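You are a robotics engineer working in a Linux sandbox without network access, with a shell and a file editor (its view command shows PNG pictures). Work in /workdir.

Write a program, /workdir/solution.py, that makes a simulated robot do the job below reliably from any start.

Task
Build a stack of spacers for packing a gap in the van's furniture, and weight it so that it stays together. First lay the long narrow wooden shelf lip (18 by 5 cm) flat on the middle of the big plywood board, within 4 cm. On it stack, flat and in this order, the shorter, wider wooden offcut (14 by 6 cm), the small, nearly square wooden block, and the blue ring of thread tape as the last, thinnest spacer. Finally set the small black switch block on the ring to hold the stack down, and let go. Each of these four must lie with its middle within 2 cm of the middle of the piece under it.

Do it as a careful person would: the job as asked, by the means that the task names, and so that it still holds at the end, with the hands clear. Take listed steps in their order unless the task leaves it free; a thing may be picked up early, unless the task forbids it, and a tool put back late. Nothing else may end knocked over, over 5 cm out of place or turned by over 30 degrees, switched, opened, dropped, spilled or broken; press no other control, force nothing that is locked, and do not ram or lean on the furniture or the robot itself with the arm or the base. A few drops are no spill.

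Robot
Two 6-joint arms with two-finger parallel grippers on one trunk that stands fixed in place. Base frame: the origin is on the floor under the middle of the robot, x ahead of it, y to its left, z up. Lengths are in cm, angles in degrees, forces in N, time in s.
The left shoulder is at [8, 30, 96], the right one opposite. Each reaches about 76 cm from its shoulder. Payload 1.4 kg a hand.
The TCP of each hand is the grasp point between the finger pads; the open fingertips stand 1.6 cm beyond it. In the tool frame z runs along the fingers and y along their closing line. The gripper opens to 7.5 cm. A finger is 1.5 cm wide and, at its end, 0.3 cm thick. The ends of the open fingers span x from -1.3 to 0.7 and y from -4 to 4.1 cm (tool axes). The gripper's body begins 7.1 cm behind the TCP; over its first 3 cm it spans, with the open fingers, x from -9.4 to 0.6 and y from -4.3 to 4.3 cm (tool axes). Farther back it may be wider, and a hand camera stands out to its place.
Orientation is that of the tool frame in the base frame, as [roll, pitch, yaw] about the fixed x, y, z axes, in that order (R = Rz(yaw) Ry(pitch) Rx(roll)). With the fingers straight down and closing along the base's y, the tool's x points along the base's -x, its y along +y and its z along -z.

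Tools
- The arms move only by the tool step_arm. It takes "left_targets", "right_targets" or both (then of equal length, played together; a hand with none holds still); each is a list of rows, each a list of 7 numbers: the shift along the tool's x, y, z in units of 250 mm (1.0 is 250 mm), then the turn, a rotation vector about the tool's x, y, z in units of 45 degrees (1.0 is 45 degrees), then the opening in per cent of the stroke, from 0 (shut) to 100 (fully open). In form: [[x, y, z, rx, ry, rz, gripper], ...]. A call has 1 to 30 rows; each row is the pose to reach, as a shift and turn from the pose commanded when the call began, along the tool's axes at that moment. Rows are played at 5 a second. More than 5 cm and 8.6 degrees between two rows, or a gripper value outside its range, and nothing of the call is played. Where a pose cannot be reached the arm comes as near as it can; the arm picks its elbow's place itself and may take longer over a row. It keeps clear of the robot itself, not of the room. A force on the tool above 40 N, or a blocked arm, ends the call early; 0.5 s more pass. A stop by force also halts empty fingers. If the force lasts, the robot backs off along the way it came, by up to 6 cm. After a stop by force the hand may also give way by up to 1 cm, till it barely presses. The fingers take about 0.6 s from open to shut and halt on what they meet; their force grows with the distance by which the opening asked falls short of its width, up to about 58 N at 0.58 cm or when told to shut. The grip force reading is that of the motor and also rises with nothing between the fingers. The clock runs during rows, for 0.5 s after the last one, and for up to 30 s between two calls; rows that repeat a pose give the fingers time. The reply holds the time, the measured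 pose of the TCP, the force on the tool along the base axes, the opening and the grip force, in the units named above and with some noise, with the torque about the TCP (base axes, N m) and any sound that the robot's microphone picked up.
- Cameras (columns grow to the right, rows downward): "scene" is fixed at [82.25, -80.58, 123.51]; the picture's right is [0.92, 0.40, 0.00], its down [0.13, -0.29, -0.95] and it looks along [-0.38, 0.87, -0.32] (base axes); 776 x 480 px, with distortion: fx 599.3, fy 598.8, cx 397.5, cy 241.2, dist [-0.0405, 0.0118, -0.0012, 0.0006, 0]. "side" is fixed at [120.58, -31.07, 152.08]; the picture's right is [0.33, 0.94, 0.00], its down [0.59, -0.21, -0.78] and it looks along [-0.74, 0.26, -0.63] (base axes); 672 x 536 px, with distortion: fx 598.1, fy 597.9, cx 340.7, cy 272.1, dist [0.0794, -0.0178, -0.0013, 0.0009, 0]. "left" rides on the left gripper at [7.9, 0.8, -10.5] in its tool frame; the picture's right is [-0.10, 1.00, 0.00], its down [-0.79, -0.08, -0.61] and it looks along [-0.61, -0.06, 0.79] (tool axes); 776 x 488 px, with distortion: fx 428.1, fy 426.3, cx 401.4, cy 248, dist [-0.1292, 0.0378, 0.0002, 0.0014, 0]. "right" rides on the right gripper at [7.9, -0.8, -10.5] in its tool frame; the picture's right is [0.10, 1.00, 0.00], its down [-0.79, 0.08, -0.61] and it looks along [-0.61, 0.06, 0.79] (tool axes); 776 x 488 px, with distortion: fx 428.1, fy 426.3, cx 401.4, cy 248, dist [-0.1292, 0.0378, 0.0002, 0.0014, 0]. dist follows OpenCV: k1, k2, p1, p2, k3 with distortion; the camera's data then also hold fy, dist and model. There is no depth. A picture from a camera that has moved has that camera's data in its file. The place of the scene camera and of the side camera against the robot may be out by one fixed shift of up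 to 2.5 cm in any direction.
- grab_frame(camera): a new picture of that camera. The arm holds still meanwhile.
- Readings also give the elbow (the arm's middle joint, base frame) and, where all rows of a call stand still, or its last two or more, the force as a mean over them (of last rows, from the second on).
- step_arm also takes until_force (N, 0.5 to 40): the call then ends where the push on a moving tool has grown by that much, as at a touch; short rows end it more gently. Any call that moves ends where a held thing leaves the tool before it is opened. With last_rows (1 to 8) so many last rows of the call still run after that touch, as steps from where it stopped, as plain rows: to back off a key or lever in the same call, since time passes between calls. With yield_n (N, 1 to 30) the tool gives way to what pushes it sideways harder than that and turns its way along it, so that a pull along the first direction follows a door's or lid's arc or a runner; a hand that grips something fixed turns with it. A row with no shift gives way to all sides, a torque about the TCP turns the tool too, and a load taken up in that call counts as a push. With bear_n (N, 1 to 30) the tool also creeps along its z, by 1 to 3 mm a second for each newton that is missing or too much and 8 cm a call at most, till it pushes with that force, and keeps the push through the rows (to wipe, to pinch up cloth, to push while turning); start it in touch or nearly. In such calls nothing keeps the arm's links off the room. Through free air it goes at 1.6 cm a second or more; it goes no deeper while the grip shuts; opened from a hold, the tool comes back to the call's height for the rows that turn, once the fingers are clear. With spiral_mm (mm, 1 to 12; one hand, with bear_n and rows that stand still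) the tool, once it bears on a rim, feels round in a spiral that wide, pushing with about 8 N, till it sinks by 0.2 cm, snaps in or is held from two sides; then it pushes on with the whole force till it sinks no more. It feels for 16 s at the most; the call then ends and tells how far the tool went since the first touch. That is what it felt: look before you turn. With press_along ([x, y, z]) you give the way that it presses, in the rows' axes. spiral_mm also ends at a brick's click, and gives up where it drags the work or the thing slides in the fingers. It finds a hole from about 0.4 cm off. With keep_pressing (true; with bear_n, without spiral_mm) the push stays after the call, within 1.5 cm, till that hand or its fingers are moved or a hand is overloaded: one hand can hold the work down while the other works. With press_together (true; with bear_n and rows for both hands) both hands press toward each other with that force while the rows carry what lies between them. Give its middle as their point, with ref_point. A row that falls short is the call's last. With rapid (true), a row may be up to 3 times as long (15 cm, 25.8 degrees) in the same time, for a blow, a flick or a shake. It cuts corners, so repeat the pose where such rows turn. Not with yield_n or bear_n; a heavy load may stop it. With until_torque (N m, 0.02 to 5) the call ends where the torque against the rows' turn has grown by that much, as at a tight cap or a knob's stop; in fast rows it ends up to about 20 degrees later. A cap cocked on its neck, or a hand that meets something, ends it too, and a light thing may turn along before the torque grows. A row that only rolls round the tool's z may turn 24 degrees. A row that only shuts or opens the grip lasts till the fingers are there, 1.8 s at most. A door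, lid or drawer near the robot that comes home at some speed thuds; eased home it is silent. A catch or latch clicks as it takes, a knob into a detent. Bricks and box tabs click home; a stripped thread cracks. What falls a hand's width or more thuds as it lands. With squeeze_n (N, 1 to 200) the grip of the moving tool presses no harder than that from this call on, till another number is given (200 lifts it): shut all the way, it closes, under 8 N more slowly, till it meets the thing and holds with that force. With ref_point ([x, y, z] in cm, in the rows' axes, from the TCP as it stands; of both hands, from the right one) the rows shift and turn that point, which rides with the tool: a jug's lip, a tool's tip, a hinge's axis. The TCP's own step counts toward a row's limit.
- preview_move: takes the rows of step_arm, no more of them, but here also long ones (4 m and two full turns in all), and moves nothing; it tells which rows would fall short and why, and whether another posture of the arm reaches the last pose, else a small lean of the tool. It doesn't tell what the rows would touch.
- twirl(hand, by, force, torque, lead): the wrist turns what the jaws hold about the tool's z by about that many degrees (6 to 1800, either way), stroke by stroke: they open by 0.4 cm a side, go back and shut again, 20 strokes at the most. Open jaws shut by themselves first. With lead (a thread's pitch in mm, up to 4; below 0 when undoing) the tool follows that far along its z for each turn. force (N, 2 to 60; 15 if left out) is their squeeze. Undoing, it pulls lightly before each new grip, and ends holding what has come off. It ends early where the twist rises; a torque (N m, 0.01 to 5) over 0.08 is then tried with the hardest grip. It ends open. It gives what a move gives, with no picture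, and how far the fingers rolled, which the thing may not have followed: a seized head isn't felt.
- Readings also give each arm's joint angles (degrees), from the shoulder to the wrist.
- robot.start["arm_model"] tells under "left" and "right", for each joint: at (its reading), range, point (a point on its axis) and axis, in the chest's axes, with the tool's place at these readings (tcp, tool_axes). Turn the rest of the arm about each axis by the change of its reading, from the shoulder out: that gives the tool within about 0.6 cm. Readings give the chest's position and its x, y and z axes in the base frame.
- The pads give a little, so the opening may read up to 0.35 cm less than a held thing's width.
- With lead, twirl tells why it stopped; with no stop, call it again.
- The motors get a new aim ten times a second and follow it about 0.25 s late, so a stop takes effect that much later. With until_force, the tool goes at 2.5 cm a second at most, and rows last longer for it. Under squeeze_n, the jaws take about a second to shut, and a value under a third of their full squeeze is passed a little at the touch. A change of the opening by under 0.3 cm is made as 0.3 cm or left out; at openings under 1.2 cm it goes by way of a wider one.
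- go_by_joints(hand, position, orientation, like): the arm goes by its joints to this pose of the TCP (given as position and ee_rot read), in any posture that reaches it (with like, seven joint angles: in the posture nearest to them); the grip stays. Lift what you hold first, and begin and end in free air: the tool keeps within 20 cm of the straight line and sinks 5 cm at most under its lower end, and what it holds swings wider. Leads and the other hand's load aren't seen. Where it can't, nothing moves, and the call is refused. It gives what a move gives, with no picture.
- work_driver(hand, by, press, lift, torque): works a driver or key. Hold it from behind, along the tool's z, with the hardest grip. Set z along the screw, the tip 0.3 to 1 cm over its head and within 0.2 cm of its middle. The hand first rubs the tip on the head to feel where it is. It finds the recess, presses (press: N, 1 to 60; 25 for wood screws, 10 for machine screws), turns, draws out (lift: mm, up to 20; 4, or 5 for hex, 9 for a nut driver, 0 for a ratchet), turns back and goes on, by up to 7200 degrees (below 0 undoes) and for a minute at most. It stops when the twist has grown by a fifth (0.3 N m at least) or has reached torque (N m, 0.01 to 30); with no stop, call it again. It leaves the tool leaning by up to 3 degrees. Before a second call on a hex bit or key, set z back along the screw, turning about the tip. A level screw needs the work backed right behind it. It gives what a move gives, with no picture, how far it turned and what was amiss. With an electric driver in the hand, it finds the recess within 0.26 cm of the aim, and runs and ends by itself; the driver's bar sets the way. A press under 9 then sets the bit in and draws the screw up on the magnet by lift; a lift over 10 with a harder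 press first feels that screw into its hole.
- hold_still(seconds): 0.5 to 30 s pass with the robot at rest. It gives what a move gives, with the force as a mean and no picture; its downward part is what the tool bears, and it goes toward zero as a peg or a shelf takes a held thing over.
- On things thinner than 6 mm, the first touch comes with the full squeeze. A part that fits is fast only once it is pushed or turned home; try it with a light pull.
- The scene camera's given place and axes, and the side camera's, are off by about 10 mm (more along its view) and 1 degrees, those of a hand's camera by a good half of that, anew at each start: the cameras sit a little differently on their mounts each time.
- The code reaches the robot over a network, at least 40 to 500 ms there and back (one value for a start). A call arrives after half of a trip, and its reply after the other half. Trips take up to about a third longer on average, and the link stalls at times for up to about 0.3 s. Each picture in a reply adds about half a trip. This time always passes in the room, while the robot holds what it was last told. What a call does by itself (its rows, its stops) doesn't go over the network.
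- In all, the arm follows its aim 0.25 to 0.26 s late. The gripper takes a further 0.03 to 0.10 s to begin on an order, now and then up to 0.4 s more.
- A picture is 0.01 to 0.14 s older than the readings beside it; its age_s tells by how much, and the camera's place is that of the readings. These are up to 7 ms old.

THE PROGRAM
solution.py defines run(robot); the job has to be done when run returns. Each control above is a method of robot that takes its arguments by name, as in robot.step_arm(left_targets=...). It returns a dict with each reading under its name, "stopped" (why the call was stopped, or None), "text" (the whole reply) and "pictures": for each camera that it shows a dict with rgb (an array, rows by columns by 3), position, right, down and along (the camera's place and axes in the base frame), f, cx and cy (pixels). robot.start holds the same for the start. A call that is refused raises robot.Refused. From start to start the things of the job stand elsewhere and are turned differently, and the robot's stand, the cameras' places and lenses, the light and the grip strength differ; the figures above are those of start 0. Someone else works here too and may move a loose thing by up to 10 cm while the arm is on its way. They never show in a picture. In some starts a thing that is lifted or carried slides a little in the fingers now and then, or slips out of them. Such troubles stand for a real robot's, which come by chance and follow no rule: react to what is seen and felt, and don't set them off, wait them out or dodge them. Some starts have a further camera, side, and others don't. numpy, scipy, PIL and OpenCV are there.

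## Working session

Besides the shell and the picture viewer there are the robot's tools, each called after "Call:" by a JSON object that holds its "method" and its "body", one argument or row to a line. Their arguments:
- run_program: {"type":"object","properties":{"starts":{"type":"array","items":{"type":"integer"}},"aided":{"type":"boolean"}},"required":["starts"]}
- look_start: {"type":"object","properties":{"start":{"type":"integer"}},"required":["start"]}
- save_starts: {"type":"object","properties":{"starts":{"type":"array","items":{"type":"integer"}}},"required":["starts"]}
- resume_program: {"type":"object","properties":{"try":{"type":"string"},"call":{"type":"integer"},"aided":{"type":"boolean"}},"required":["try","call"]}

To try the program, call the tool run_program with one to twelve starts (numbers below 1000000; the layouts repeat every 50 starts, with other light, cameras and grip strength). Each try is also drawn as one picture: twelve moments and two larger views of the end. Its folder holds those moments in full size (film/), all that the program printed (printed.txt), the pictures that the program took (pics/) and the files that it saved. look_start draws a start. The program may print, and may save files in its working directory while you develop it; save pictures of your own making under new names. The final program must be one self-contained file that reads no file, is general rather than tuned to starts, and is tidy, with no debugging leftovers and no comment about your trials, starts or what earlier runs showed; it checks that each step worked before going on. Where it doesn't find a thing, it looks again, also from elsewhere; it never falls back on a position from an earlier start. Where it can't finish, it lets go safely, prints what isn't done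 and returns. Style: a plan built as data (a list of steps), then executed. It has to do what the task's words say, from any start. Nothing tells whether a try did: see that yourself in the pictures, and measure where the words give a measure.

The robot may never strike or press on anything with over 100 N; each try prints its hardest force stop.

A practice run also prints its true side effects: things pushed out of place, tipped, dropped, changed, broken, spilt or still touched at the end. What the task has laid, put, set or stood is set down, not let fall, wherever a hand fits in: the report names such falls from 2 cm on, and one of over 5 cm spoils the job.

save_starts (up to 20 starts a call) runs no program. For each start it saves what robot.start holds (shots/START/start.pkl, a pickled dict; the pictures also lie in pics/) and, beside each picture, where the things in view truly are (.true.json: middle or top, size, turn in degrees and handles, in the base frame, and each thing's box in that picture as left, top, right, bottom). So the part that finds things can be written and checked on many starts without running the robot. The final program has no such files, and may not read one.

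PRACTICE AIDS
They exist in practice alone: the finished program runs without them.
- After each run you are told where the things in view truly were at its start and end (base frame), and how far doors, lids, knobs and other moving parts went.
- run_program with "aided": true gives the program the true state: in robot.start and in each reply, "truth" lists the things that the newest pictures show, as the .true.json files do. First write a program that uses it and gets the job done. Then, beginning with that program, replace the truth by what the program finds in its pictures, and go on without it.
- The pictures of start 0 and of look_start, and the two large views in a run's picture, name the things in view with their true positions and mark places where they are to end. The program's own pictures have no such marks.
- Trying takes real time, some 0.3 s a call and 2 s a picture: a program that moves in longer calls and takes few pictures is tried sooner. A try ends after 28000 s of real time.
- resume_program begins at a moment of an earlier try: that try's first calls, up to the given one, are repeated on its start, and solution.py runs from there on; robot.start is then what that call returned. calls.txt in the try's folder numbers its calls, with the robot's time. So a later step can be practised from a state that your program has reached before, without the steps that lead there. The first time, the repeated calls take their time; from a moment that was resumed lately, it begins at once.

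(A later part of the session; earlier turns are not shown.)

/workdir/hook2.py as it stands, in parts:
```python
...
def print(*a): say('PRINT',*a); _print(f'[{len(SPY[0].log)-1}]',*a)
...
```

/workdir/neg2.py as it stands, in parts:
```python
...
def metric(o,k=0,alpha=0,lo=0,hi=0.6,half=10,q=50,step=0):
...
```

```bash
cd /workdir; cat src/i_work.py; cat hook2.py
```

```text
# ---------------------------------------------------------------- the work

# Joint readings from which a hand's camera sees the bench from above.
LOOKOUTS = ([55, 7, 58, 84, 130, -112], [5, -5, 67, 83, 106, -112], [22, 21, 39, 83, 63, 107],
            [-16, -5, 78, 70, 55, 97], [34, 20, 45, 72, 100, -108])
SHOULDER, WRIST = [1], [3, 4]      # the joints that make the last, fine moves
ROUGHLY = 1.0                      # how exactly a thing is set down on the bench
CUBE = np.array(list(product((-0.8, 0.8), repeat=3)))


def home(hand):
    return tool_frame([37, 36 * SIDE[hand], 105], 0, 15)


class Eyes:
    """Keeps the world up to date by the hands' cameras."""

    def __init__(self, robot, world):
        self.robot, self.world = robot, world
        self.seated, self.edges = set(), []
        self.doubted = set()      # things that a picture did not show where they were last seen
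        self.alarms = []          # each such thing and its place
        self.leniency = 0.0       # how much poorer a find may be, once a whole search has failed

    def knows(self, *names):
        return all(name in self.world.anchor and name not in self.doubted for name in names)

    def need(self, *names):
        for name in names:
            if not self.knows(name):
                raise Trouble(f"the {SHAPES[name].title} is no longer where it was")

    def _picture(self, hand):
        """A new picture, with the robot's own parts left out."""
        world, other = self.world, OTHER[hand]
        picture = Picture(self.robot.grab_frame(camera=hand)["pictures"][hand])
        if hand not in self.seated and world.opening[hand] > FULL_OPENING - 0.2:
            saved = world.save()
            if world.observe(picture, hand, ["fingers"], trust=3)["fingers"].share > 0.9:
                self.seated.add(hand)
            else:
                world.restore(saved)
        picture.hide_fingers(world.seat(hand), world.opening[hand], 6 if hand in self.seated else 12)
        to_camera = inverse(world.camera(hand))
        for side, blade in product((1, -1), (FINGER_BULK[:, 2] > -2, FINGER_BULK[:, 2] < -1.5)):
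            points = finger_points(FINGER_BULK[blade], world.opening[other], side)
            picture.hide(apply(to_camera @ world.tool(other), points))
        for *middle, radius in world.bulk(other)[1:]:
            picture.hide(apply(to_camera, middle) + radius * CUBE)
        return picture

    def look(self, hand, watch=(), seek=False):
        """Fits the world to a new picture. The watched things may have moved; lost ones are sought if asked."""
        world, picture = self.world, self._picture(hand)
        load = world.held_by(hand)
        if load:
            world.loosen(load, CREPT)
            self._refit(picture, hand, load, [SAGGED, PIVOTED, SLID])
        lying = sorted((name for name in world.anchor if not world.holder[name]), key=lambda name: -world.pose(name)[2, 3])
        saved, firm = world.save(), [name for name in lying if name not in watch and self.knows(name)]
        poor = [name for name, fit in world.observe(picture, hand, firm).items() if fit.due > 6 and fit.share < 0.6]
        if poor:
            world.restore(saved)
            world.observe(picture, hand, [name for name in firm if name not in poor])
        for name in lying:
            if name not in firm or name in poor:
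                self._check(picture, hand, name, strictly=name in watch or seek)
                if seek and name in self.doubted:
                    self._seek(picture, hand, name)
        if seek:
            self.edges += filter(None, [bench_edge(picture, world.camera(hand))])
            world.bench_edge = np.median(self.edges) if self.edges else world.bench_edge
            for name in SHAPES:
                if name not in world.anchor:
                    self._seek(picture, hand, name)
        note("look", self, hand, picture)

    def _check(self, picture, hand, name, strictly):
        """Follows a thing that lies about where it lay, or else comes to doubt it."""
        world, saved = self.world, self.world.save()
        may_tip = world.pose(name)[2, 3] > BENCH_Z + 0.2 and (SHAPES[name].body.tone != "wood" or name in self.doubted)
        turns = (-60, -30, 30, 60, 90) if name == "switch" and strictly else ()     # from afar its turn is hard to tell
        fit = self._refit(picture, hand, name, [NUDGED, TIPPED] if may_tip else [NUDGED], turns)
        false_alarms = sum(other == name and apart(pose, world.pose(name))[0] < 1.5 for other, pose in self.alarms)
        if fit.convinces(name):
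            self.doubted.discard(name)
        elif name in self.doubted or fit.share < (0.6 - 0.15 * false_alarms if strictly else 0.8):
            world.restore(saved)
            if strictly and fit.due > 6 and world.uppermost(name) == name and name not in self.doubted:
                self.doubted.add(name)
                self.alarms.append((name, world.pose(name)))

    def _refit(self, picture, hand, name, doubts, turns=()):
        """Fits a thing as it was known, and as if it had moved, in ever less likely ways. Keeps and gives the best fit."""
        world, saved = self.world, self.world.save()
        first = world.observe(picture, hand, [name])[name]
        note("refit", self, name, None, first)
        best = first.due - first.met, first, world.save()
        for rank, (doubt, yaw) in enumerate([*product(doubts, [0]), *product([NUDGED], turns)]):
            handicap = (1 + 0.05 * first.due) * (1 + 0.4 * min(rank, 2))
            if first.due >= 6 and best[0] > handicap:
                world.restore(saved)
                if yaw:
                    world.put(name, world.pose(name) @ flat(0, 0, 0, yaw), LAID)
                world.loosen(name, doubt)
                fit = world.observe(picture, hand, [name])[name]
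                note("refit", self, name, doubt, fit)
                missed = handicap + (fit.due + max(fit.due, first.due)) / 2 - fit.met
                if missed < best[0] and (world.holder[name] or fit.share > (0.85 if yaw else 0.72)):
                    best = missed, fit, world.save()
        world.restore(best[2] if best[1].share > 0.55 else saved)
        return best[1]

    def _seek(self, picture, hand, name):
        """Looks for a thing on the bench and on the other things."""
        world, saved = self.world, self.world.save()
        world.forget(name)
        levels = [None, *(other for other in world.anchor if self.knows(other) and not world.holder[other])]
        if any(find(world, hand, picture, name, under, self.doubted, self.leniency) for under in levels):
            self.doubted.discard(name)
        else:
            world.restore(saved)


class Worker:
    """Takes, lays and draws things in, and checks each of these as it goes."""

    def __init__(self, robot):
        self.world = World(robot.start)
        self.eyes = Eyes(robot, self.world)
        self.arms = {hand: Arm(robot, self.world, hand) for hand in HANDS}
        self.width = {}
        self.tried = {name: [] for name in SHAPES}

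    # ---- moving

    def start(self):
        """Brings both hands up from in front of the bench, and looks round."""
        for hand, arm in self.arms.items():
            arm.glide(shifted(self.world.tool(hand), 9 * UP), 3)
            arm.follow([arm.reach(home(hand))], 4)
            self.eyes.look(hand)
        self.survey([], least=2)

    def survey(self, names, least=0):
        """Looks from above, from one place after another, till these things are known."""
        lookouts = [(np.array(joints, float), hand) for joints, hand in product(LOOKOUTS, HANDS)]
        for count, (joints, hand) in enumerate(lookouts):
            if count >= least and self.eyes.knows(*names):
                break
            if not self.world.held_by(hand):
                self.park(OTHER[hand])
                if Room(self.world, hand).of_arms(joints) > 4:
                    self.go(hand, joints)
                    self.eyes.look(hand, seek=True)
        missing = [SHAPES[name].title for name in names if not self.eyes.knows(name)]
        self.eyes.leniency = 0.1 if missing else 0.0
        if missing:
            raise Trouble("I can't find the " + " or the ".join(missing))

    def park(self, hand):
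        """Takes an empty hand out of the way."""
        if not self.world.held_by(hand) and apart(self.world.tool(hand), home(hand))[0] > 5:
            self.go(hand, Room(self.world, hand).posture(home(hand)))

    def go(self, hand, joints, lift=0.0):
        if joints is None:
            raise Trouble(f"the {hand} arm can't reach there")
        for waypoint in Room(self.world, hand).route(joints, lift):
            self.arms[hand].follow([waypoint], 2.0 if self.world.held_by(hand) else 3.5)
            self.check_hold(hand)

    def back_off(self, hand):
        self.arms[hand].glide(Room(self.world, hand).way_out())

    def check_hold(self, hand):
        load = self.world.held_by(hand)
        if load and self.world.opening[hand] < self.width[hand] - 0.8:
            self.world.forget(load)
            raise Trouble(f"the {SHAPES[load].title} has slipped out of the fingers")

    def recover(self):
        """After a trouble: learns what the hands still hold, and takes them clear."""
        for hand, arm in self.arms.items():
            with reported():
                if self.world.held_by(hand):
                    arm.set_jaws(0, SHAPES[self.world.held_by(hand)].squeeze)
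                    self.check_hold(hand)
            with reported():
                if Room(self.world, hand).at(self.world.tool(hand)) < TRAVEL_ROOM:
                    self.back_off(hand)
                if not self.world.held_by(hand) and arm.grip < 100:
                    arm.set_jaws(FULL_OPENING)

    def finish(self):
        """Sets down whatever is still held, and takes both hands clear."""
        for hand, arm in self.arms.items():
            load = self.world.held_by(hand)
            with reported():
                if load:
                    self.lay(load, spots_on_bench(self.world, load), ROUGHLY)
            with reported():
                if self.world.held_by(hand):
                    drop = Room(self.world, hand).at(self.world.tool(hand))
                    arm.glide(shifted(self.world.tool(hand), -drop * UP), 0.5)
                    self.release(hand, self.world.pose(load))
        for hand in HANDS:
            with reported():
                self.park(hand)

    # ---- handling

    def _line_up(self, name, grip):
        """Brings the open fingers round a thing in stages, with a look at each."""
        world, hand, title = self.world, grip.hand, SHAPES[name].title
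        planned, play = world.pose(name), (FULL_OPENING - SHAPES[name].span(grip.tool[:, 1])) / 2
        stages = [(APPROACH, [2, 2, 2]), (3.2, [0.35, min(0.35, play / 2), 0.35]), (0, [0.25, 0.3, 0.25])]

        def tool(stage):
            return world.pose(name) @ grip.tool @ frame([0, 0, -stages[stage][0]])

        self.park(OTHER[hand])
        self.go(hand, Room(world, hand).posture(tool(0), margin=1))
        stage = 0
        for count in range(16):
            self.eyes.look(hand, watch=[name])
            self.eyes.need(name)
            if np.greater(apart(planned, world.pose(name)), (2, 12)).any():
                raise Trouble(f"the {title} has been moved")
            error, (back, allowed) = inverse(tool(stage)) @ world.tool(hand), stages[stage]
            note("lineup", self, name, back, error)
            if (abs(error[:3, 3]) < allowed).all() and apart(error, np.eye(4))[1] < 2.5 + back:
                if not back:
                    return
                stage += 1
            elif not back and error[2, 3] < -0.9:      # a finger has come down on the thing
                stage -= 1
            self.arms[hand].settle(tool(stage), within=0.12, tries=2 + count // 5)
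        raise Trouble(f"the fingers don't get round the {title}")

    def take(self, name, grip):
        world, hand, arm, shape = self.world, grip.hand, self.arms[grip.hand], SHAPES[name]
        width = shape.span(grip.tool[:, 1])
        self.tried[name].append(grip)
        note("grip", self, name, grip)
        self._line_up(name, grip)
        arm.set_jaws(0, squeeze=10)
        self.width[hand] = arm.set_jaws(0, shape.squeeze)
        note("gripped", self, name, hand, width)
        if not width - 0.5 < self.width[hand] < width + 0.25:
            arm.set_jaws(FULL_OPENING)
            self.eyes.doubted.add(name)
            raise Trouble(f"the fingers missed the {shape.title}")
        # The pads have lined the thing up across the jaws; along them it lies as it did.
        miss = inverse(world.tool(hand)) @ world.pose(name) @ grip.tool
        miss = nudge(np.r_[miss[:3, 3], turn_vector(miss[:3, :3])] * [1, 0, 1, 0, 1, 0])
        world.put(name, world.tool(hand) @ miss @ inverse(grip.tool), GRIPPED, holder=hand)
        arm.glide(shifted(world.tool(hand), 1.5 * UP - 0.3 * ahead(bearing(world.tool(hand)[:, 2]))))
        self.back_off(hand)
        self.check_hold(hand)
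        self.eyes.look(hand)

    def lay(self, name, spots, aim):
        """Sets the held piece down on the best of the spots, no more than aim off. Gives whether one is in reach."""
        world, hand = self.world, self.world.holder[name]
        planned = best_goal(world, name, hand, inverse(world.local(name)), spots)[0]
        if planned is None:
            return False
        under, rise = spots[0].under, spots[0].rise
        support, first = ([under, "ring"] if rise else [under], world.middle(under)) if under else ([], None)

        def goal():
            return shifted(planned, world.middle(under) - first) if under else planned

        def tool(height):
            return shifted(goal(), (rise + height) * UP) @ inverse(world.local(name))

        def look():
            self.check_hold(hand)
            if rise:
                rock_ring(world, world.pose(name)[2, 3] - goal()[2, 3])
            self.eyes.look(hand, watch=support)
            self.eyes.need(*support)
            if apart(goal(), planned)[0] > 2:
                raise Trouble(f"the place for the {SHAPES[name].title} has been moved")
            note("error", self, name, True, world.pose(name)[:3, 3] - goal()[:3, 3])

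        self.park(OTHER[hand])
        self.go(hand, Room(world, hand).posture(tool(HOVER), margin=0.5), lift=2.5)
        for height in (HOVER, 0.7):
            for count in range(4):
                if height < HOVER or count:
                    self.arms[hand].settle(tool(height), within=0.15, tries=2)
                look()
                if apart(world.tool(hand), tool(height))[0] < 0.45 * height and lean_of(world.pose(name)) < 1 + height:
                    break
            if apart(world.tool(hand), tool(height))[0] > 1:
                raise Trouble(f"the {SHAPES[name].title} doesn't come over its place")
        self._ease_down(name, goal, look, aim, rise)
        self.release(hand, flat(*world.pose(name)[:2, 3], goal()[2, 3], yaw_of(world.pose(name))))
        if (name, under) == ("ring", "block"):
            rock_ring(world)
        self.eyes.look(hand, watch=[*support, name])
        return True

    def _ease_down(self, name, goal, look, aim, rise):
        """Centres the held piece by the wrist and lowers it by the shoulder, till a look finds it in place."""
        world, arm, seen = self.world, self.arms[self.world.holder[name]], True
        for patience in np.linspace(0, 1, 50):      # the longer it takes, the less is asked
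            pose = world.pose(name)
            off = pose[:3, 3] - goal()[:3, 3]
            gap = off[2] - 0.6 * (pose[2, 3] - apply(pose, SHAPES[name].rim)[:, 2].min())
            free = gap - rise
            centred = np.linalg.norm(off[:2]) < aim * (1 + patience) * (1 if free > 0.15 else 1.4)
            level, down = lean_of(pose) < 2 + 3 * patience, gap < 0.08 + 0.5 * patience
            note("error", self, name, False, off)
            if centred and level and not seen and (down or free > 0.3):
                look()
                seen = True
                continue
            if centred and level and down:
                return
            if not level or not centred and np.linalg.norm(off[:2]) > 0.4:
                arm.glide(shifted(goal(), (rise + 0.5) * UP) @ inverse(world.local(name)))
            elif centred:
                arm.trim(pose[:3, 3], -(gap + 0.05) * UP, SHOULDER, [2])
            elif free < 0.15:
                arm.trim(pose[:3, 3], (0.4 - free) * UP, SHOULDER, [2])
            else:
                arm.trim(pose[:3, 3], -off, WRIST, [0, 1])
            seen = False
            self.check_hold(arm.hand)
        raise Trouble(f"the {SHAPES[name].title} doesn't come to its place")

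    def release(self, hand, pose):
        """Lets go of a piece that then lies in about this pose, and takes the hand off it."""
        name, arm = self.world.held_by(hand), self.arms[hand]
        note("release", self, name, hand)
        self.world.put(name, pose, LAID)
        arm.set_jaws(self.width[hand] + 0.6)
        arm.set_jaws(FULL_OPENING)
        self.back_off(hand)

    def pull(self, name, hand, path):
        world, arm, planned = self.world, self.arms[hand], self.world.pose(name)
        self.park(OTHER[hand])
        self.go(hand, Room(world, hand).posture(shifted(path[0], 2.5 * UP - 7 * ahead(bearing(path[0][:, 2])))))
        self.eyes.look(hand, watch=[name])
        self.eyes.need(name)
        if np.greater(apart(planned, world.pose(name)), (0.8, 5)).any():
            raise Trouble(f"the {SHAPES[name].title} has been moved")
        arm.set_jaws(0, squeeze=10)
        arm.glide(path[0], 2)
        arm.settle(path[0], within=0.3)
        arm.settle(path[1], within=0.25)
        world.forget(name)
        arm.follow([arm.reach(tool) for tool in path[2:]], 0.6)
        arm.glide(shifted(path[-1], 3.5 * UP + ahead(bearing(path[-1][:, 2]))))
        arm.set_jaws(FULL_OPENING)


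# ---------------------------------------------------------------- the plan

FLAT = 6


@dataclass
class Step:
    piece: str
    under: str
    spots: object        # gives the places for the piece
    within: float        # how far its middle may lie from that of the thing under it
    aim: float           # how exactly it is set down
    lean: float = FLAT   # how far it may lean until the stack is weighted


PLAN = [
    Step("lip", "board", partial(in_middle, slack=2.2), within=3.4, aim=0.3),
    Step("offcut", "lip", partial(in_middle, slack=0.6), within=1.7, aim=0.25),
    Step("block", "offcut", partial(in_middle, slack=0.6), within=1.7, aim=0.25),
    Step("ring", "block", on_nut, within=1.4, aim=0.17, lean=25),
    Step("switch", "ring", against_lean, within=1.8, aim=0.25),
]
MOST_ROUNDS, MOST_REPEATS = 45, 4


def is_done(eyes, step):
    world = eyes.world
    if not eyes.knows(step.piece, step.under) or world.holder[step.piece] or world.holder[step.under]:
        return False
    off = world.pose(step.piece)[:3, 3] - world.middle(step.under)
    return np.linalg.norm(off[:2]) < step.within and abs(off[2]) < 0.4 \
        and lean_of(world.pose(step.piece)) < step.lean and lean_of(world.pose(step.under)) < FLAT


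def destinations(world, name, step):
    """Where a thing may go, the best first: to its place in the step if it has one, on its way there, or aside."""
    if step:
        spots = step.spots(world, step.under)
        yield spots, step.aim
        yield stopovers(world, name, spots), ROUGHLY
    yield spots_on_bench(world, name), ROUGHLY


def advance(worker, step):
    """Does the next thing that this step needs."""
    world = worker.world
    load = next(filter(None, map(world.held_by, HANDS)), None)
    if not worker.eyes.knows(step.piece, step.under):
        return worker.survey([step.piece, step.under])
    in_the_way = [name for name in map(world.uppermost, (step.piece, step.under)) if name not in (step.piece, step.under)]
    name = load or next(iter(in_the_way), step.piece)
    if not worker.eyes.knows(name):
        return worker.survey([name])
    for spots, aim in destinations(world, name, None if in_the_way or name != step.piece else step):
        if load:
            if worker.lay(name, spots, aim):
                return None
        elif grip := best_grip(world, name, spots, worker.tried[name])[0]:
            return worker.take(name, grip)
        elif pull := spots and world.pose(name)[2, 3] < BENCH_Z + 0.3 and best_pull(world, name, spots):
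            return worker.pull(name, *pull)
    if not load:
        world.forget(name)
    raise Trouble(f"the {SHAPES[name].title} can't be brought to any place")


def run(robot):
    worker, troubles = Worker(robot), []
    with reported():
        worker.start()
    for _ in range(MOST_ROUNDS):
        step = next((step for step in PLAN if not is_done(worker.eyes, step)), None)
        if step is None or troubles and troubles.count(troubles[-1]) >= MOST_REPEATS:
            break
        try:
            advance(worker, step)
        except Trouble as trouble:
            print("Trouble:", trouble)
            troubles.append(str(trouble))
            worker.recover()
    worker.finish()
    for step in PLAN:
        if not is_done(worker.eyes, replace(step, lean=FLAT)):
            print(f"Not done: the {SHAPES[step.piece].title} on the {SHAPES[step.under].title}")


def note(*args):
    pass


# ---- development only
import pickle, traceback, os
np.set_printoptions(precision=2, suppress=True, linewidth=220)
NAMES={'plywood offcut':'board','shelf lip':'lip','bamboo offcut':'offcut','mounting block':'block','thread tape':'ring','switch block':'switch'}
def truth_list(o): return o['truth'] if isinstance(o['truth'],list) else o['truth']['things']
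def slim(r):
    o={k:v for k,v in r.items() if k!='pictures'}
    o['pictures']={c:dict(p) for c,p in r.get('pictures',{}).items()}
    for p in o['pictures'].values(): p['png']=cv2.imencode('.png',np.asarray(p.pop('rgb'))[:,:,::-1])[1].tobytes()
    return o
CAP=520; NOTES=[]; SPY=[]; WORKER=[]
def snap(k):
    w=k.world
    return pickle.dumps(dict(saved=w.save(),joints=w.joints,loads=w.loads,opening=w.opening,edge=w.bench_edge,seated=k.eyes.seated,doubted=k.eyes.doubted,width=k.width,given_seat=w.given_seat,
        arms={h:{a:getattr(x,a) for a in ('command','aim','lag','way','grip')} for h,x in k.arms.items()}))
class Spy:
    def __init__(s,robot): s._r=robot; s.start=robot.start; s.Refused=robot.Refused; s.log=[dict(slim(robot.start),call='start')]; s.truth={}; s.time=0
    def __getattr__(s,k):
        def f(**kw):
            if len(s.log)>CAP: raise RuntimeError('call cap')
            before=snap(WORKER[0]) if WORKER else None
            r=getattr(s._r,k)(**kw); s.log.append(dict(slim(r),call=k,args=kw,before=before)); s.time=r.get('time',s.time)
            if k=='grab_frame' and r.get('truth'): s.truth.update({NAMES[t['name']]:t for t in truth_list(r) if t['name'] in NAMES})
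            if r.get('stopped'): say('STOPPED',r['stopped'])
            return r
        return f
def say(*a): NOTES.append(f'{len(SPY[0].log)-1} {SPY[0].time:.0f}s '+' '.join(map(str,a)))
def draw(w,pic,hand,text=''):
    im=np.ascontiguousarray(pic.rgb[:,:,::-1].astype(np.uint8))
    st=w._strokes(pic,hand,[n for n in w.anchor]+['fingers'])
    if len(st.owner):
        a,b=w._pixels(pic,hand,st,np.array([st.a,st.b]),w.state); n,off,cl,wo=w._measure(pic,hand,st,2.5)
        for p,q,o,c,k in zip(a,b,off,cl,wo):
            if k>0: cv2.line(im,tuple((((p*.75+q*.25)+.5)*16-8).astype(int).tolist()),tuple((((p*.25+q*.75)+.5)*16-8).astype(int).tolist()),(0,255,0) if abs(o)<1.5 and c>.3 else (0,0,255),1,cv2.LINE_AA,4)
    cv2.putText(im,text,(5,20),0,.7,(0,255,255),2)
    return im
REFITS=[]
def note(kind,k,*a):
    w=k.world; T=SPY[0].truth
    if kind=='refit':
        tag={id(None):'=',id(SLID):'S',id(SAGGED):'G',id(PIVOTED):'P',id(NUDGED):'N',id(TIPPED):'T'}.get(id(a[1]),'?')
        REFITS.append((a[0][:3] if a[1] is None else '')+f'{tag}{a[2].met:.0f}/{a[2].due:.0f}')
    elif kind=='look':
        hand,pic=a; lost=sorted(k.doubted); f=w.fits(pic,hand,list(w.anchor))
        say('look',hand[0],'*' if hand not in k.seated else '',' '.join(f'{n[:3]}{x.share:.2f}/{x.due:.0f}' for n,x in f.items() if x.due>3),'|',' '.join(REFITS),'DOUBT '+str(lost) if lost else ''); REFITS.clear()
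        if 'ring' in w.anchor and 'block' in w.anchor and w.pose('ring')[2,3]>96 and not w.holder['ring'] and all(n in T for n in ('ring','block')):
            rel=lambda n:(np.array(T[n]['centre'])-T['block']['centre'])[:2]; mid=lambda n:(apply(w.pose(n),SHAPES[n].body.high/2*UP)-w.middle('block'))[:2]
            say('    ring est',mid('ring'),f"{lean_of(w.pose('ring')):.0f} true",rel('ring'),T['ring']['tilt'],*(['switch est',mid('switch'),'true',rel('switch'),T['switch']['tilt']] if 'switch' in T and 'switch' in w.anchor and T['switch']['centre'][2]>100 else []))
        os.makedirs('looks',exist_ok=True); cv2.imwrite(f'looks/{len(SPY[0].log)-1:03d}.jpg',draw(w,pic,hand,str(len(SPY[0].log)-1)),[1,85])
    elif kind=='error':
        s=''
        if a[1] and a[0] in T: s=f" true {np.array(T[a[0]]['centre'][:2])} {T[a[0]]['foot_top_z'][0]} tilt {T[a[0]]['tilt']}"
        say('  seen' if a[1] else '  felt',a[0],a[2],f'lean {lean_of(w.pose(a[0])):.1f}',s)
    elif kind=='grip':
        t=w.pose(a[0])@a[1].tool; say('GRIP',a[0],a[1].hand,f'at {w.pose(a[0])[:3,3]} yaw {yaw_of(w.pose(a[0])):.0f} hd {bearing(t[:,2]):.0f} tilt {180-lean_of(t):.0f} short {np.linalg.norm(a[1].tool[:2,3]):.1f} edge {w.bench_edge:.1f}')
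    elif kind=='lineup': say('  lineup',a[1],a[2][:3,3],f'{apart(a[2],np.eye(4))[1]:.1f}')
    elif kind=='gripped': say('gripped',a[0],f'{k.width[a[1]]:.2f} of {a[2]:.2f}')
    else: say(kind.upper(),*[x for x in a if isinstance(x,str)])
_run=run; _init=Worker.__init__; _print=print
def _new_init(s,r): _init(s,r); WORKER[:]=[s]
Worker.__init__=_new_init
def print(*a): say('PRINT',*a); _print(f'[{len(SPY[0].log)-1}]',*a)
def run(robot):
    spy=Spy(robot); SPY[:]=[spy]
    try: _run(spy)
    except Exception: say(traceback.format_exc()); _print(traceback.format_exc()[-600:])
    finally:
        if WORKER:
            w=WORKER[0].world
            for n in w.anchor: say('END',n,w.pose(n)[:3,3],f'lean {lean_of(w.pose(n)):.1f}')
        pickle.dump(spy.log,open('log.pkl','wb')); open('notes.txt','w').write('\n'.join(NOTES)+'\n')
```

```bash
cd /workdir; cat neg.py; echo ------; cat neg3.py; echo -----; cat rp.py; echo ----; cat rs.py; echo ---; cat rv.py
```

```text
import rp,sys,glob,pickle,lib
from rp import *
def grab(w,pic,h,n):
    st=w._strokes(pic,h,[n])
    if len(st.owner)<4: return None
    got={}; orig=pic.match
    def spy(a,b,normals,tones,reach):
        steps=np.arange(-9,9.1,0.5)
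        grid=(a[:,None,None]+(b-a)[:,None,None]*np.linspace(0.06,0.94,9)[None,None,:,None]+normals[:,None,None]*steps[None,:,None,None]).astype(np.float32)
        got['profile']=cv2.remap(pic.soft,grid.reshape(len(a),-1,2),None,cv2.INTER_LINEAR,borderMode=cv2.BORDER_REPLICATE).reshape(*grid.shape[:3],3).mean(axis=2)
        got['unit']=np.linalg.norm(normals,axis=1); return orig(a,b,normals,tones,reach)
    pic.match=spy; _,off,clear,worth=w._measure(pic,h,st,2.5); del pic.match
    return dict(got,off=off,clear=clear,worth=worth,tone=st.tone,whiten=pic.whiten,fit=w.fits(pic,h,[n])[n].share)
def one(d):
    R=Run(d); out=[]; rng=np.random.default_rng(1); prev=None
    for i,r in enumerate(R.L):
        if r['call']!='grab_frame' or i>300: continue
        e,w,h,watch,seek=R.setup(i); T=R.truth(i)
        if seek or not watch: continue
        n=watch[0]; fresh=(n,w.held_by(h))!=prev; prev=n,w.held_by(h)
        if not fresh and rng.random()>0.25 or n not in T or n not in w.anchor: continue
        last={}; lib.note=lambda kind,k,*a:last.update(pic=a[1]) if kind=='look' else None
        pre=w.save(); e.look(h,watch=watch); pic=last['pic']; tag=d[6:].replace('_start','.')+f':{i}'
        er=err(w,n,T); g=grab(w,pic,h,n)
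        if g and (er<1.2 or n=='board' and er<2 or er>3): out.append(dict(g,tag=tag,n=n,pos=er<3,real=True,load=w.held_by(h)))
        if er<3 and w.pose(n)[2,3]<90.5 and n!='board':
            base=w.save(); k=0
            for _ in range(12):
                w.restore(pre); by=ahead(rng.uniform(0,360))*rng.uniform(3,9); w.anchor[n]=shifted(w.anchor[n],by)
                if w.fits(pic,h,[n])[n].due<7 or w.pose(n)[0,3]<w.bench_edge+3: continue
                e._refit(pic,h,n,[NUDGED]); g=grab(w,pic,h,n)
                if g and err(w,n,T)>2.2: out.append(dict(g,tag=tag,n=n,pos=False,real=False,load=None,by=by)); k+=1
                if k>=2: break
    return out
if __name__=='__main__':
    from multiprocessing import Pool
    cv2.setNumThreads(1)
    ds=sorted(sum((glob.glob(f'runs/{a}*') for a in sys.argv[1:]),[]))
    pickle.dump(sum(Pool(2).map(one,ds,1),[]),open('neg.pkl','wb'))
------
from neg2 import *
for kw in (dict(k=8,half=18,q=30),dict(k=16,half=18,q=20),dict(k=32,half=18,q=20),dict(k=8,half=18,q=30,alpha=1),dict(k=16,half=18,q=30,alpha=1),dict(k=8,half=18,q=30,alpha=1,lo=.3),dict(k=8,half=18,q=30,lo=.3),dict(k=8,half=18,q=30,lo=.5,hi=.7),dict(k=4,half=18,q=30,lo=.5,hi=.7,alpha=1),dict(k=4,half=18,q=30,lo=.4,hi=.8,alpha=1),dict(lo=.6,hi=.9,alpha=1),dict(lo=.7,hi=.9)): report(**kw)
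kw=dict(k=8,half=18,q=30,alpha=1,lo=.3)
print([(o['tag'],o['n'],round(metric(o,**kw),2),round(o['fit'],2),o['load']) for o in sorted((o for o in O if o['pos']),key=lambda o:metric(o,**kw))[:10]])
print([(o['tag'],o['n'],round(metric(o,**kw),2),round(o['fit'],2),o['real'],int(o['worth'].sum())) for o in sorted((o for o in O if not o['pos']),key=lambda o:-metric(o,**kw))[:12]])
print([(o['tag'],o['n'],round(metric(o,**kw),2),round(o['fit'],2)) for o in O if not o['pos'] and o['real']])
-----
"""replay logged looks with the present lib; usage rp.py OUT PREFIX... ; env ONLY=seek|near"""
import sys,os,glob,pickle,re,time
import numpy as np,cv2
import lib
from lib import *
np.set_printoptions(precision=2,suppress=True,linewidth=200)
NAMES={'plywood offcut':'board','shelf lip':'lip','bamboo offcut':'offcut','mounting block':'block','thread tape':'ring','switch block':'switch'}
UNDER={'lip':['board'],'offcut':['lip'],'block':['offcut'],'ring':['block'],'switch':['block','ring']}
def dec(p): return dict(p,rgb=cv2.imdecode(np.frombuffer(p['png'],np.uint8),1)[:,:,::-1].copy())
class Fake:
    def __init__(s,r): s.r=r
    def grab_frame(s,camera): return {'pictures':{camera:dec(s.r['pictures'][camera])}}
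class Run:
    def __init__(s,d):
        s.d=d=d if '/' in d else 'runs/'+d; s.L=L=pickle.load(open(d+'/log.pkl','rb'))
        st=dict(L[0]); st['pictures']={c:dec(p) for c,p in L[0]['pictures'].items()}; s.w=World(st)
        s.watch={}; cur=[]
        for l in open(d+'/notes.txt'):
            p=l.split()
            if len(p)<3 or not p[0].isdigit(): continue
            if p[2]=='GRIP': cur=[p[3]]
            elif p[2]=='gripped': cur=('first',p[3])
            elif p[2]=='RELEASE': cur=('last',p[3])
            elif p[2]=='look':
                if type(cur) is tuple:
                    s.watch[int(p[0])]=[] if cur[0]=='first' else UNDER[cur[1]]+[cur[1]]; cur=UNDER[cur[1]] if cur[0]=='first' else []
                else: s.watch[int(p[0])]=cur
    def setup(s,i):
        w=s.w; b=pickle.loads(s.L[i]['before']); w.restore(b['saved']); w.joints,w.loads,w.opening,w.bench_edge,w.given_seat=b['joints'],b['loads'],b['opening'],b['edge'],b['given_seat']
        e=Eyes(Fake(s.L[i]),w); e.seated,e.doubted=b['seated'],b['doubted']; h=s.L[i]['args']['camera']; w.random=np.random.default_rng(i)
        seek=min(abs(w.joints[h]-np.array(j)).max() for j in LOOKOUTS)<4
        return e,w,h,([] if seek else s.watch.get(i,[])),seek
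    def truth(s,i): return {NAMES[t['name']]:t for t in s.L[i].get('truth',[]) if t['name'] in NAMES}
def err(w,n,T):
    if n not in w.anchor or n not in T: return None
    m=apply(w.pose(n),SHAPES[n].body.high/2*UP)
    return float(np.linalg.norm((m-T[n]['centre'])[:2]))
def one(d):
    R=Run(d); out=[]
    for i,r in enumerate(R.L):
        if r['call']!='grab_frame': continue
        e,w,h,watch,seek=R.setup(i); T=R.truth(i)
        if os.environ.get('ONLY','seek' if seek else 'near')!=('seek' if seek else 'near'): continue
        pre={n:err(w,n,T) for n in SHAPES}; pd=set(e.doubted); last={}
        lib.note=lambda kind,k,*a:last.update(pic=a[1]) if kind=='look' else None
        t=time.time(); e.look(h,watch=watch,seek=seek); f=w.fits(last['pic'],h,list(w.anchor))
        out.append(dict(run=d[5:],i=i,seek=seek,watch=watch,load=w.held_by(h),pre=pre,post={n:err(w,n,T) for n in SHAPES},known=set(w.anchor),pd=pd,d=set(e.doubted),fits={n:(x.whole,x.due,x.met) for n,x in f.items()},
           lean={n:(lean_of(w.pose(n)),T[n]['tilt']) for n in w.anchor if n in T},seated=h in e.seated,t=time.time()-t))
    return out
if __name__=='__main__':
    from multiprocessing import Pool
    cv2.setNumThreads(1)
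    ds=sorted(sum((glob.glob(f'runs/{a}*') for a in sys.argv[2:]),[]))
    pickle.dump(sum(Pool(2).map(one,ds,1),[]),open(sys.argv[1],'wb'))
----
import sys,pickle,numpy as np
O=pickle.load(open(sys.argv[1],'rb')); print(len(O),'looks',f"{sum(o['t'] for o in O):.0f}s",'unseated',sum(not o['seated'] for o in O))
S=lambda o,n:'%.0f/%.0f'%o['fits'][n][:0:-1] if n in o['fits'] else '-'
G={k:[] for k in ('false doubt','missed move','wrong','lean')}
for o in O:
    tag=o['run'][1:].replace('_start','.')+':'+str(o['i'])
    for n,e in o['post'].items():
        p=o['pre'][n]
        if n in o['d'] and n not in o['pd'] and p is not None and p<1.2: G['false doubt'].append(f'{tag} {n[:3]} {S(o,n)}')
        if e is not None and e>1.5 and n not in o['d']:
            if p is not None and p>1.5:
                if n in o['watch']: G['missed move'].append(f'{tag} {n[:3]} {e:.1f} {S(o,n)}')
            else: G['wrong'].append(f'{tag} {n[:3]} {e:.1f} {S(o,n)}')
        if n in o['lean'] and (n in o['watch'] or n==o['load']) and abs(np.subtract(*o['lean'][n]))>4 and n not in o['d']: G['lean'].append(f"{tag} {n[:3]} {o['lean'][n][0]:.0f}v{o['lean'][n][1]}")
for k,v in G.items(): print(k,len(v),'|',', '.join(v[:40]))
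for n in ('board','lip','offcut','block','ring','switch'):
    sh=[o['fits'][n][2]/o['fits'][n][1] for o in O if n in o['watch'] and n in o['fits'] and o['fits'][n][1]>6 and (o['post'][n] or 0)<1.2]
    hs=[o['fits'][n][2]/o['fits'][n][1] for o in O if n==o['load'] and o['fits'][n][1]>6]
    fd=sum(o['seek'] and n in o['known'] and o['pre'][n] is None and o['post'][n] is not None and o['post'][n]<1.5 for o in O)
    print(n,'watched',np.percentile(sh,[1,5,25,50]).round(2) if sh else '','held',np.percentile(hs,[1,5,25,50]).round(2) if hs else '','found',fd)
---
"""replay looks and draw: rv.py SCALE RUN:call,call ..."""
import rp,sys,lib
from rp import *
src=open('hook2.py').read(); exec(src[src.index('def draw'):src.index('REFITS=[]')])
lib.DEBUG=bool(os.environ.get("D")); ims=[]; sc=float(sys.argv[1])
for a in sys.argv[2:]:
    r,cs=a.split(':'); R=Run(r)
    for c in map(int,cs.split(',')):
        e,w,h,watch,seek=R.setup(c); had=set(w.anchor); log=[]; last={}
        def nt(kind,k,*a):
            if kind=='look': last['pic']=a[1]
            else: log.append(f"{a[0][:3]}{ {id(None):'=',id(SLID):'S',id(SAGGED):'G',id(PIVOTED):'P',id(NUDGED):'N',id(TIPPED):'T'}.get(id(a[1]),'?')}{a[2].met:.0f}/{a[2].due:.0f}")
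        lib.note=nt; e.look(h,watch=watch,seek=seek); T=R.truth(c)
        f=w.fits(last['pic'],h,['fingers'])['fingers']
        print(r,c,h,watch,' '.join(log),'doubt',e.doubted,'seated',e.seated,f'fingers {f.met:.0f}/{f.due:.0f}',{n:round(err(w,n,T) or 0,1) for n in watch},{n:(w.pose(n)[:3,3].round(1).tolist(),"%.0f/%.0f/%.0f"%tuple(vars(w.fits(last["pic"],h,[n])[n]).values())[::-1]) for n in w.anchor if n not in had})
        ims.append(cv2.resize(draw(w,last['pic'],h,str(c)),None,fx=sc,fy=sc,interpolation=cv2.INTER_AREA))
n=2 if ims[0].shape[1]>400 else 3
if len(ims)==1: n=1
while len(ims)%n: ims.append(np.zeros_like(ims[0]))
cv2.imwrite('v/a.png',np.vstack([np.hstack(ims[i:i+n]) for i in range(0,len(ims),n)]))
```

```bash
cd /workdir; cat neg2.py; OMP_NUM_THREADS=1 timeout 500 python3 neg3.py 2>&1 | cut -c1-400
```

```text
import pickle,numpy as np,cv2
O=pickle.load(open('neg.pkl','rb'))
def metric(o,k=0,alpha=0,lo=0,hi=0.6,half=10,q=50,step=0):
    P=o['profile'][:,18-half:18+half+1]; steps=np.arange(-half,half+1)[1:-1]/2; reach=2.5
    level=cv2.blur(P,(9,1))[:,1:-1]+12; rise=P[:,2:]-P[:,:-2]
    s=np.linalg.norm((rise/level)@o['whiten'].T,axis=2)/o['unit'][:,None]**alpha
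    noise=12+k*np.percentile(s,q,axis=1)[:,None]**2
    s=s*np.where(((rise/level)*o['tone'][:,None]).sum(2)>=0,1,0.3)
    peak=(s>=np.roll(s,1,1))&(s>np.roll(s,-1,1)); clear=peak*s**2/(s**2+noise)*(abs(steps)<=reach)
    b=(clear*s**0.25*np.exp(-(steps/reach)**2)).argmax(1); c=clear[np.arange(len(b)),b]
    met=o['worth']*np.clip((c-lo)/(hi-lo),0,1)*np.clip(2-abs(o['off']),0,1)
    return met.sum()/o['worth'].sum()
O=[o for o in O if o['worth'].sum()>6]
def report(**kw):
    s=''
    for kind in (('lip','offcut','block','board'),('ring',),('switch',)):
        p=np.array([metric(o,**kw) for o in O if o['n'] in kind and o['pos']]); n=np.array([metric(o,**kw) for o in O if o['n'] in kind and not o['pos']])
        s+=f' | {len(p)} pos {np.percentile(p,[0,1,5,25]).round(2)} {len(n)} neg {np.percentile(n,[50,90,99,100]).round(2)}'
    print(kw,s)
if __name__=='__main__':
    report()
    report(alpha=0.5); report(alpha=1)
    report(k=4); report(k=8); report(k=16); report(k=8,half=18); report(k=16,half=18); report(k=16,half=18,q=30); report(k=32,half=18,q=30); report(k=8,lo=0.3,hi=0.6,half=18); report(alpha=1,lo=0.3,hi=0.6)
{'k': 8, 'half': 18, 'q': 30}  | 445 pos [0.16 0.72 0.79 0.88] 235 neg [0.22 0.46 0.63 0.67] | 40 pos [0.9  0.91 0.92 0.98] 80 neg [0.29 0.48 0.68 0.69] | 39 pos [0.7  0.74 0.83 0.9 ] 79 neg [0.32 0.53 0.74 0.77]
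{'k': 16, 'half': 18, 'q': 20}  | 445 pos [0.16 0.71 0.77 0.87] 235 neg [0.21 0.42 0.62 0.65] | 40 pos [0.9  0.91 0.92 0.98] 80 neg [0.26 0.44 0.65 0.67] | 39 pos [0.7  0.73 0.78 0.87] 79 neg [0.29 0.5  0.72 0.79]
{'k': 32, 'half': 18, 'q': 20}  | 445 pos [0.12 0.64 0.72 0.82] 235 neg [0.15 0.35 0.58 0.64] | 40 pos [0.88 0.89 0.92 0.96] 80 neg [0.18 0.34 0.57 0.61] | 39 pos [0.66 0.66 0.69 0.76] 79 neg [0.21 0.44 0.64 0.64]
{'k': 8, 'half': 18, 'q': 30, 'alpha': 1}  | 445 pos [0.13 0.72 0.78 0.87] 235 neg [0.2  0.42 0.62 0.66] | 40 pos [0.9  0.9  0.92 0.98] 80 neg [0.29 0.45 0.66 0.68] | 39 pos [0.7  0.74 0.83 0.9 ] 79 neg [0.3  0.53 0.73 0.75]
{'k': 16, 'half': 18, 'q': 30, 'alpha': 1}  | 445 pos [0.1  0.67 0.74 0.83] 235 neg [0.15 0.36 0.57 0.65] | 40 pos [0.89 0.89 0.91 0.97] 80 neg [0.21 0.36 0.59 0.62] | 39 pos [0.7  0.7  0.72 0.8 ] 79 neg [0.24 0.45 0.62 0.67]
{'k': 8, 'half': 18, 'q': 30, 'alpha': 1, 'lo': 0.3}  | 445 pos [0.08 0.62 0.7  0.84] 235 neg [0.08 0.3  0.53 0.62] | 40 pos [0.9  0.9  0.92 0.97] 80 neg [0.11 0.28 0.58 0.58] | 39 pos [0.7  0.72 0.78 0.86] 79 neg [0.15 0.38 0.6  0.64]
{'k': 8, 'half': 18, 'q': 30, 'lo': 0.3}  | 445 pos [0.08 0.62 0.72 0.85] 235 neg [0.09 0.32 0.56 0.62] | 40 pos [0.9  0.9  0.92 0.97] 80 neg [0.12 0.28 0.58 0.59] | 39 pos [0.7  0.72 0.78 0.86] 79 neg [0.16 0.39 0.61 0.68]
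{'k': 8, 'half': 18, 'q': 30, 'lo': 0.5, 'hi': 0.7}  | 445 pos [0.06 0.53 0.63 0.78] 235 neg [0.05 0.26 0.52 0.62] | 40 pos [0.82 0.84 0.9  0.96] 80 neg [0.06 0.22 0.48 0.55] | 39 pos [0.54 0.54 0.58 0.66] 79 neg [0.09 0.34 0.47 0.51]
{'k': 4, 'half': 18, 'q': 30, 'lo': 0.5, 'hi': 0.7, 'alpha': 1}  | 445 pos [0.08 0.55 0.68 0.82] 235 neg [0.06 0.28 0.52 0.62] | 40 pos [0.89 0.89 0.92 0.98] 80 neg [0.09 0.27 0.57 0.57] | 39 pos [0.7  0.74 0.79 0.9 ] 79 neg [0.12 0.34 0.6  0.65]
{'k': 4, 'half': 18, 'q': 30, 'lo': 0.4, 'hi': 0.8, 'alpha': 1}  | 445 pos [0.07 0.58 0.67 0.81] 235 neg [0.07 0.28 0.52 0.62] | 40 pos [0.89 0.89 0.92 0.97] 80 neg [0.1  0.27 0.57 0.57] | 39 pos [0.7  0.72 0.76 0.83] 79 neg [0.14 0.36 0.57 0.61]
{'lo': 0.6, 'hi': 0.9, 'alpha': 1}  | 445 pos [0.1  0.57 0.67 0.83] 235 neg [0.11 0.31 0.56 0.62] | 40 pos [0.89 0.9  0.92 0.98] 80 neg [0.2  0.45 0.61 0.67] | 39 pos [0.7  0.74 0.89 0.95] 79 neg [0.18 0.43 0.64 0.71]
{'lo': 0.7, 'hi': 0.9}  | 445 pos [0.1  0.62 0.72 0.86] 235 neg [0.11 0.38 0.59 0.63] | 40 pos [0.9  0.9  0.93 0.98] 80 neg [0.17 0.43 0.64 0.65] | 39 pos [0.7  0.74 0.89 0.95] 79 neg [0.24 0.44 0.7  0.8 ]
[('23.20:54', 'board', np.float64(0.08), 0.23, 'lip'), ('22.20:69', 'board', np.float64(0.1), 0.3, 'lip'), ('22.26:128', 'offcut', np.float64(0.23), 0.73, 'block'), ('23.19:36', 'board', np.float64(0.57), 0.93, 'lip'), ('23.26:268', 'block', np.float64(0.61), 0.99, 'switch'), ('22.17:88', 'board', np.float64(0.63), 0.83, 'lip'), ('22.21:52', 'board', np.float64(0.64), 0.95, 'lip'), ('23.19:121', '
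[('22.23:218', 'switch', np.float64(0.64), 0.88, False, 23), ('22.22:55', 'offcut', np.float64(0.62), 0.69, False, 20), ('25.29:174', 'switch', np.float64(0.59), 0.74, False, 11), ('25.32:147', 'offcut', np.float64(0.59), 0.68, False, 22), ('25.31:219', 'ring', np.float64(0.58), 0.77, False, 9), ('22.22:174', 'switch', np.float64(0.58), 0.95, False, 19), ('23.28:146', 'ring', np.float64(0.58), 0.8
[('22.19:55', 'offcut', np.float64(0.0), 0.26), ('22.20:202', 'switch', np.float64(0.38), 0.07), ('22.20:210', 'switch', np.float64(0.49), 0.89), ('22.21:21', 'lip', np.float64(0.06), 0.61), ('22.26:132', 'offcut', np.float64(0.37), 0.8), ('22.26:140', 'offcut', np.float64(0.3), 0.49), ('23.21:237', 'switch', np.float64(0.04), 0.0), ('23.26:59', 'board', np.float64(0.1), 0.42), ('25.31:67', 'offcu
```

```bash
cd /workdir; cat > neg4.py <<'E'
from neg2 import *
for kw in (dict(k=8,half=18,q=30,alpha=1,lo=.3),dict(lo=.7,hi=.9),dict(lo=.6,hi=.9,alpha=1),dict(lo=.6,hi=.8,alpha=1)):
    print(kw)
    print(' pos',[(o['tag'],o['n'][:3],float(round(metric(o,**kw),2))) for o in sorted((o for o in O if o['pos']),key=lambda o:metric(o,**kw))[:9]])
    print(' real',[(o['tag'],o['n'][:3],float(round(metric(o,**kw),2))) for o in O if not o['pos'] and o['real']])
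    n=np.array([metric(o,**kw) for o in O if not o['pos']]); print(' neg>',[(t,int((n>t).sum())) for t in (.4,.45,.5,.55)],len(n))
E
OMP_NUM_THREADS=1 python3 neg4.py
```

```text
{'k': 8, 'half': 18, 'q': 30, 'alpha': 1, 'lo': 0.3}
 pos [('23.20:54', 'boa', 0.08), ('22.20:69', 'boa', 0.1), ('22.26:128', 'off', 0.23), ('23.19:36', 'boa', 0.57), ('23.26:268', 'blo', 0.61), ('22.17:88', 'boa', 0.63), ('22.21:52', 'boa', 0.64), ('23.19:121', 'off', 0.66), ('22.18:113', 'off', 0.66)]
 real [('22.19:55', 'off', 0.0), ('22.20:202', 'swi', 0.38), ('22.20:210', 'swi', 0.49), ('22.21:21', 'lip', 0.06), ('22.26:132', 'off', 0.37), ('22.26:140', 'off', 0.3), ('23.21:237', 'swi', 0.04), ('23.26:59', 'boa', 0.1), ('25.31:67', 'off', 0.13), ('25.31:70', 'off', 0.12), ('25.31:94', 'off', 0.33), ('25.31:102', 'off', 0.31)]
 neg> [(0.4, 23), (0.45, 19), (0.5, 10), (0.55, 7)] 394
{'lo': 0.7, 'hi': 0.9}
 pos [('22.20:69', 'boa', 0.1), ('23.20:54', 'boa', 0.1), ('22.26:128', 'off', 0.29), ('23.28:168', 'blo', 0.61), ('23.26:277', 'blo', 0.61), ('22.18:113', 'off', 0.62), ('22.24:194', 'off', 0.63), ('22.19:50', 'boa', 0.65), ('23.19:183', 'blo', 0.65)]
 real [('22.19:55', 'off', 0.0), ('22.20:202', 'swi', 0.39), ('22.20:210', 'swi', 0.58), ('22.21:21', 'lip', 0.3), ('22.26:132', 'off', 0.41), ('22.26:140', 'off', 0.32), ('23.21:237', 'swi', 0.14), ('23.26:59', 'boa', 0.12), ('25.31:67', 'off', 0.09), ('25.31:70', 'off', 0.3), ('25.31:94', 'off', 0.44), ('25.31:102', 'off', 0.41)]
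 neg> [(0.4, 43), (0.45, 27), (0.5, 25), (0.55, 18)] 394
{'lo': 0.6, 'hi': 0.9, 'alpha': 1}
 pos [('22.20:69', 'boa', 0.1), ('23.20:54', 'boa', 0.1), ('22.26:128', 'off', 0.23), ('22.24:194', 'off', 0.55), ('22.18:113', 'off', 0.57), ('23.19:36', 'boa', 0.57), ('23.28:168', 'blo', 0.59), ('23.20:224', 'blo', 0.6), ('22.19:125', 'off', 0.6)]
 real [('22.19:55', 'off', 0.0), ('22.20:202', 'swi', 0.41), ('22.20:210', 'swi', 0.57), ('22.21:21', 'lip', 0.25), ('22.26:132', 'off', 0.34), ('22.26:140', 'off', 0.32), ('23.21:237', 'swi', 0.0), ('23.26:59', 'boa', 0.13), ('25.31:67', 'off', 0.04), ('25.31:70', 'off', 0.06), ('25.31:94', 'off', 0.32), ('25.31:102', 'off', 0.28)]
 neg> [(0.4, 36), (0.45, 24), (0.5, 18), (0.55, 13)] 394
{'lo': 0.6, 'hi': 0.8, 'alpha': 1}
 pos [('23.20:54', 'boa', 0.11), ('22.20:69', 'boa', 0.11), ('22.26:128', 'off', 0.23), ('22.24:194', 'off', 0.55), ('22.18:113', 'off', 0.57), ('23.28:168', 'blo', 0.63), ('22.26:195', 'blo', 0.64), ('22.19:125', 'off', 0.64), ('23.20:166', 'off', 0.65)]
 real [('22.19:55', 'off', 0.01), ('22.20:202', 'swi', 0.43), ('22.20:210', 'swi', 0.6), ('22.21:21', 'lip', 0.32), ('22.26:132', 'off', 0.35), ('22.26:140', 'off', 0.32), ('23.21:237', 'swi', 0.01), ('23.26:59', 'boa', 0.14), ('25.31:67', 'off', 0.05), ('25.31:70', 'off', 0.09), ('25.31:94', 'off', 0.38), ('25.31:102', 'off', 0.33)]
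 neg> [(0.4, 40), (0.45, 32), (0.5, 23), (0.55, 18)] 394
```

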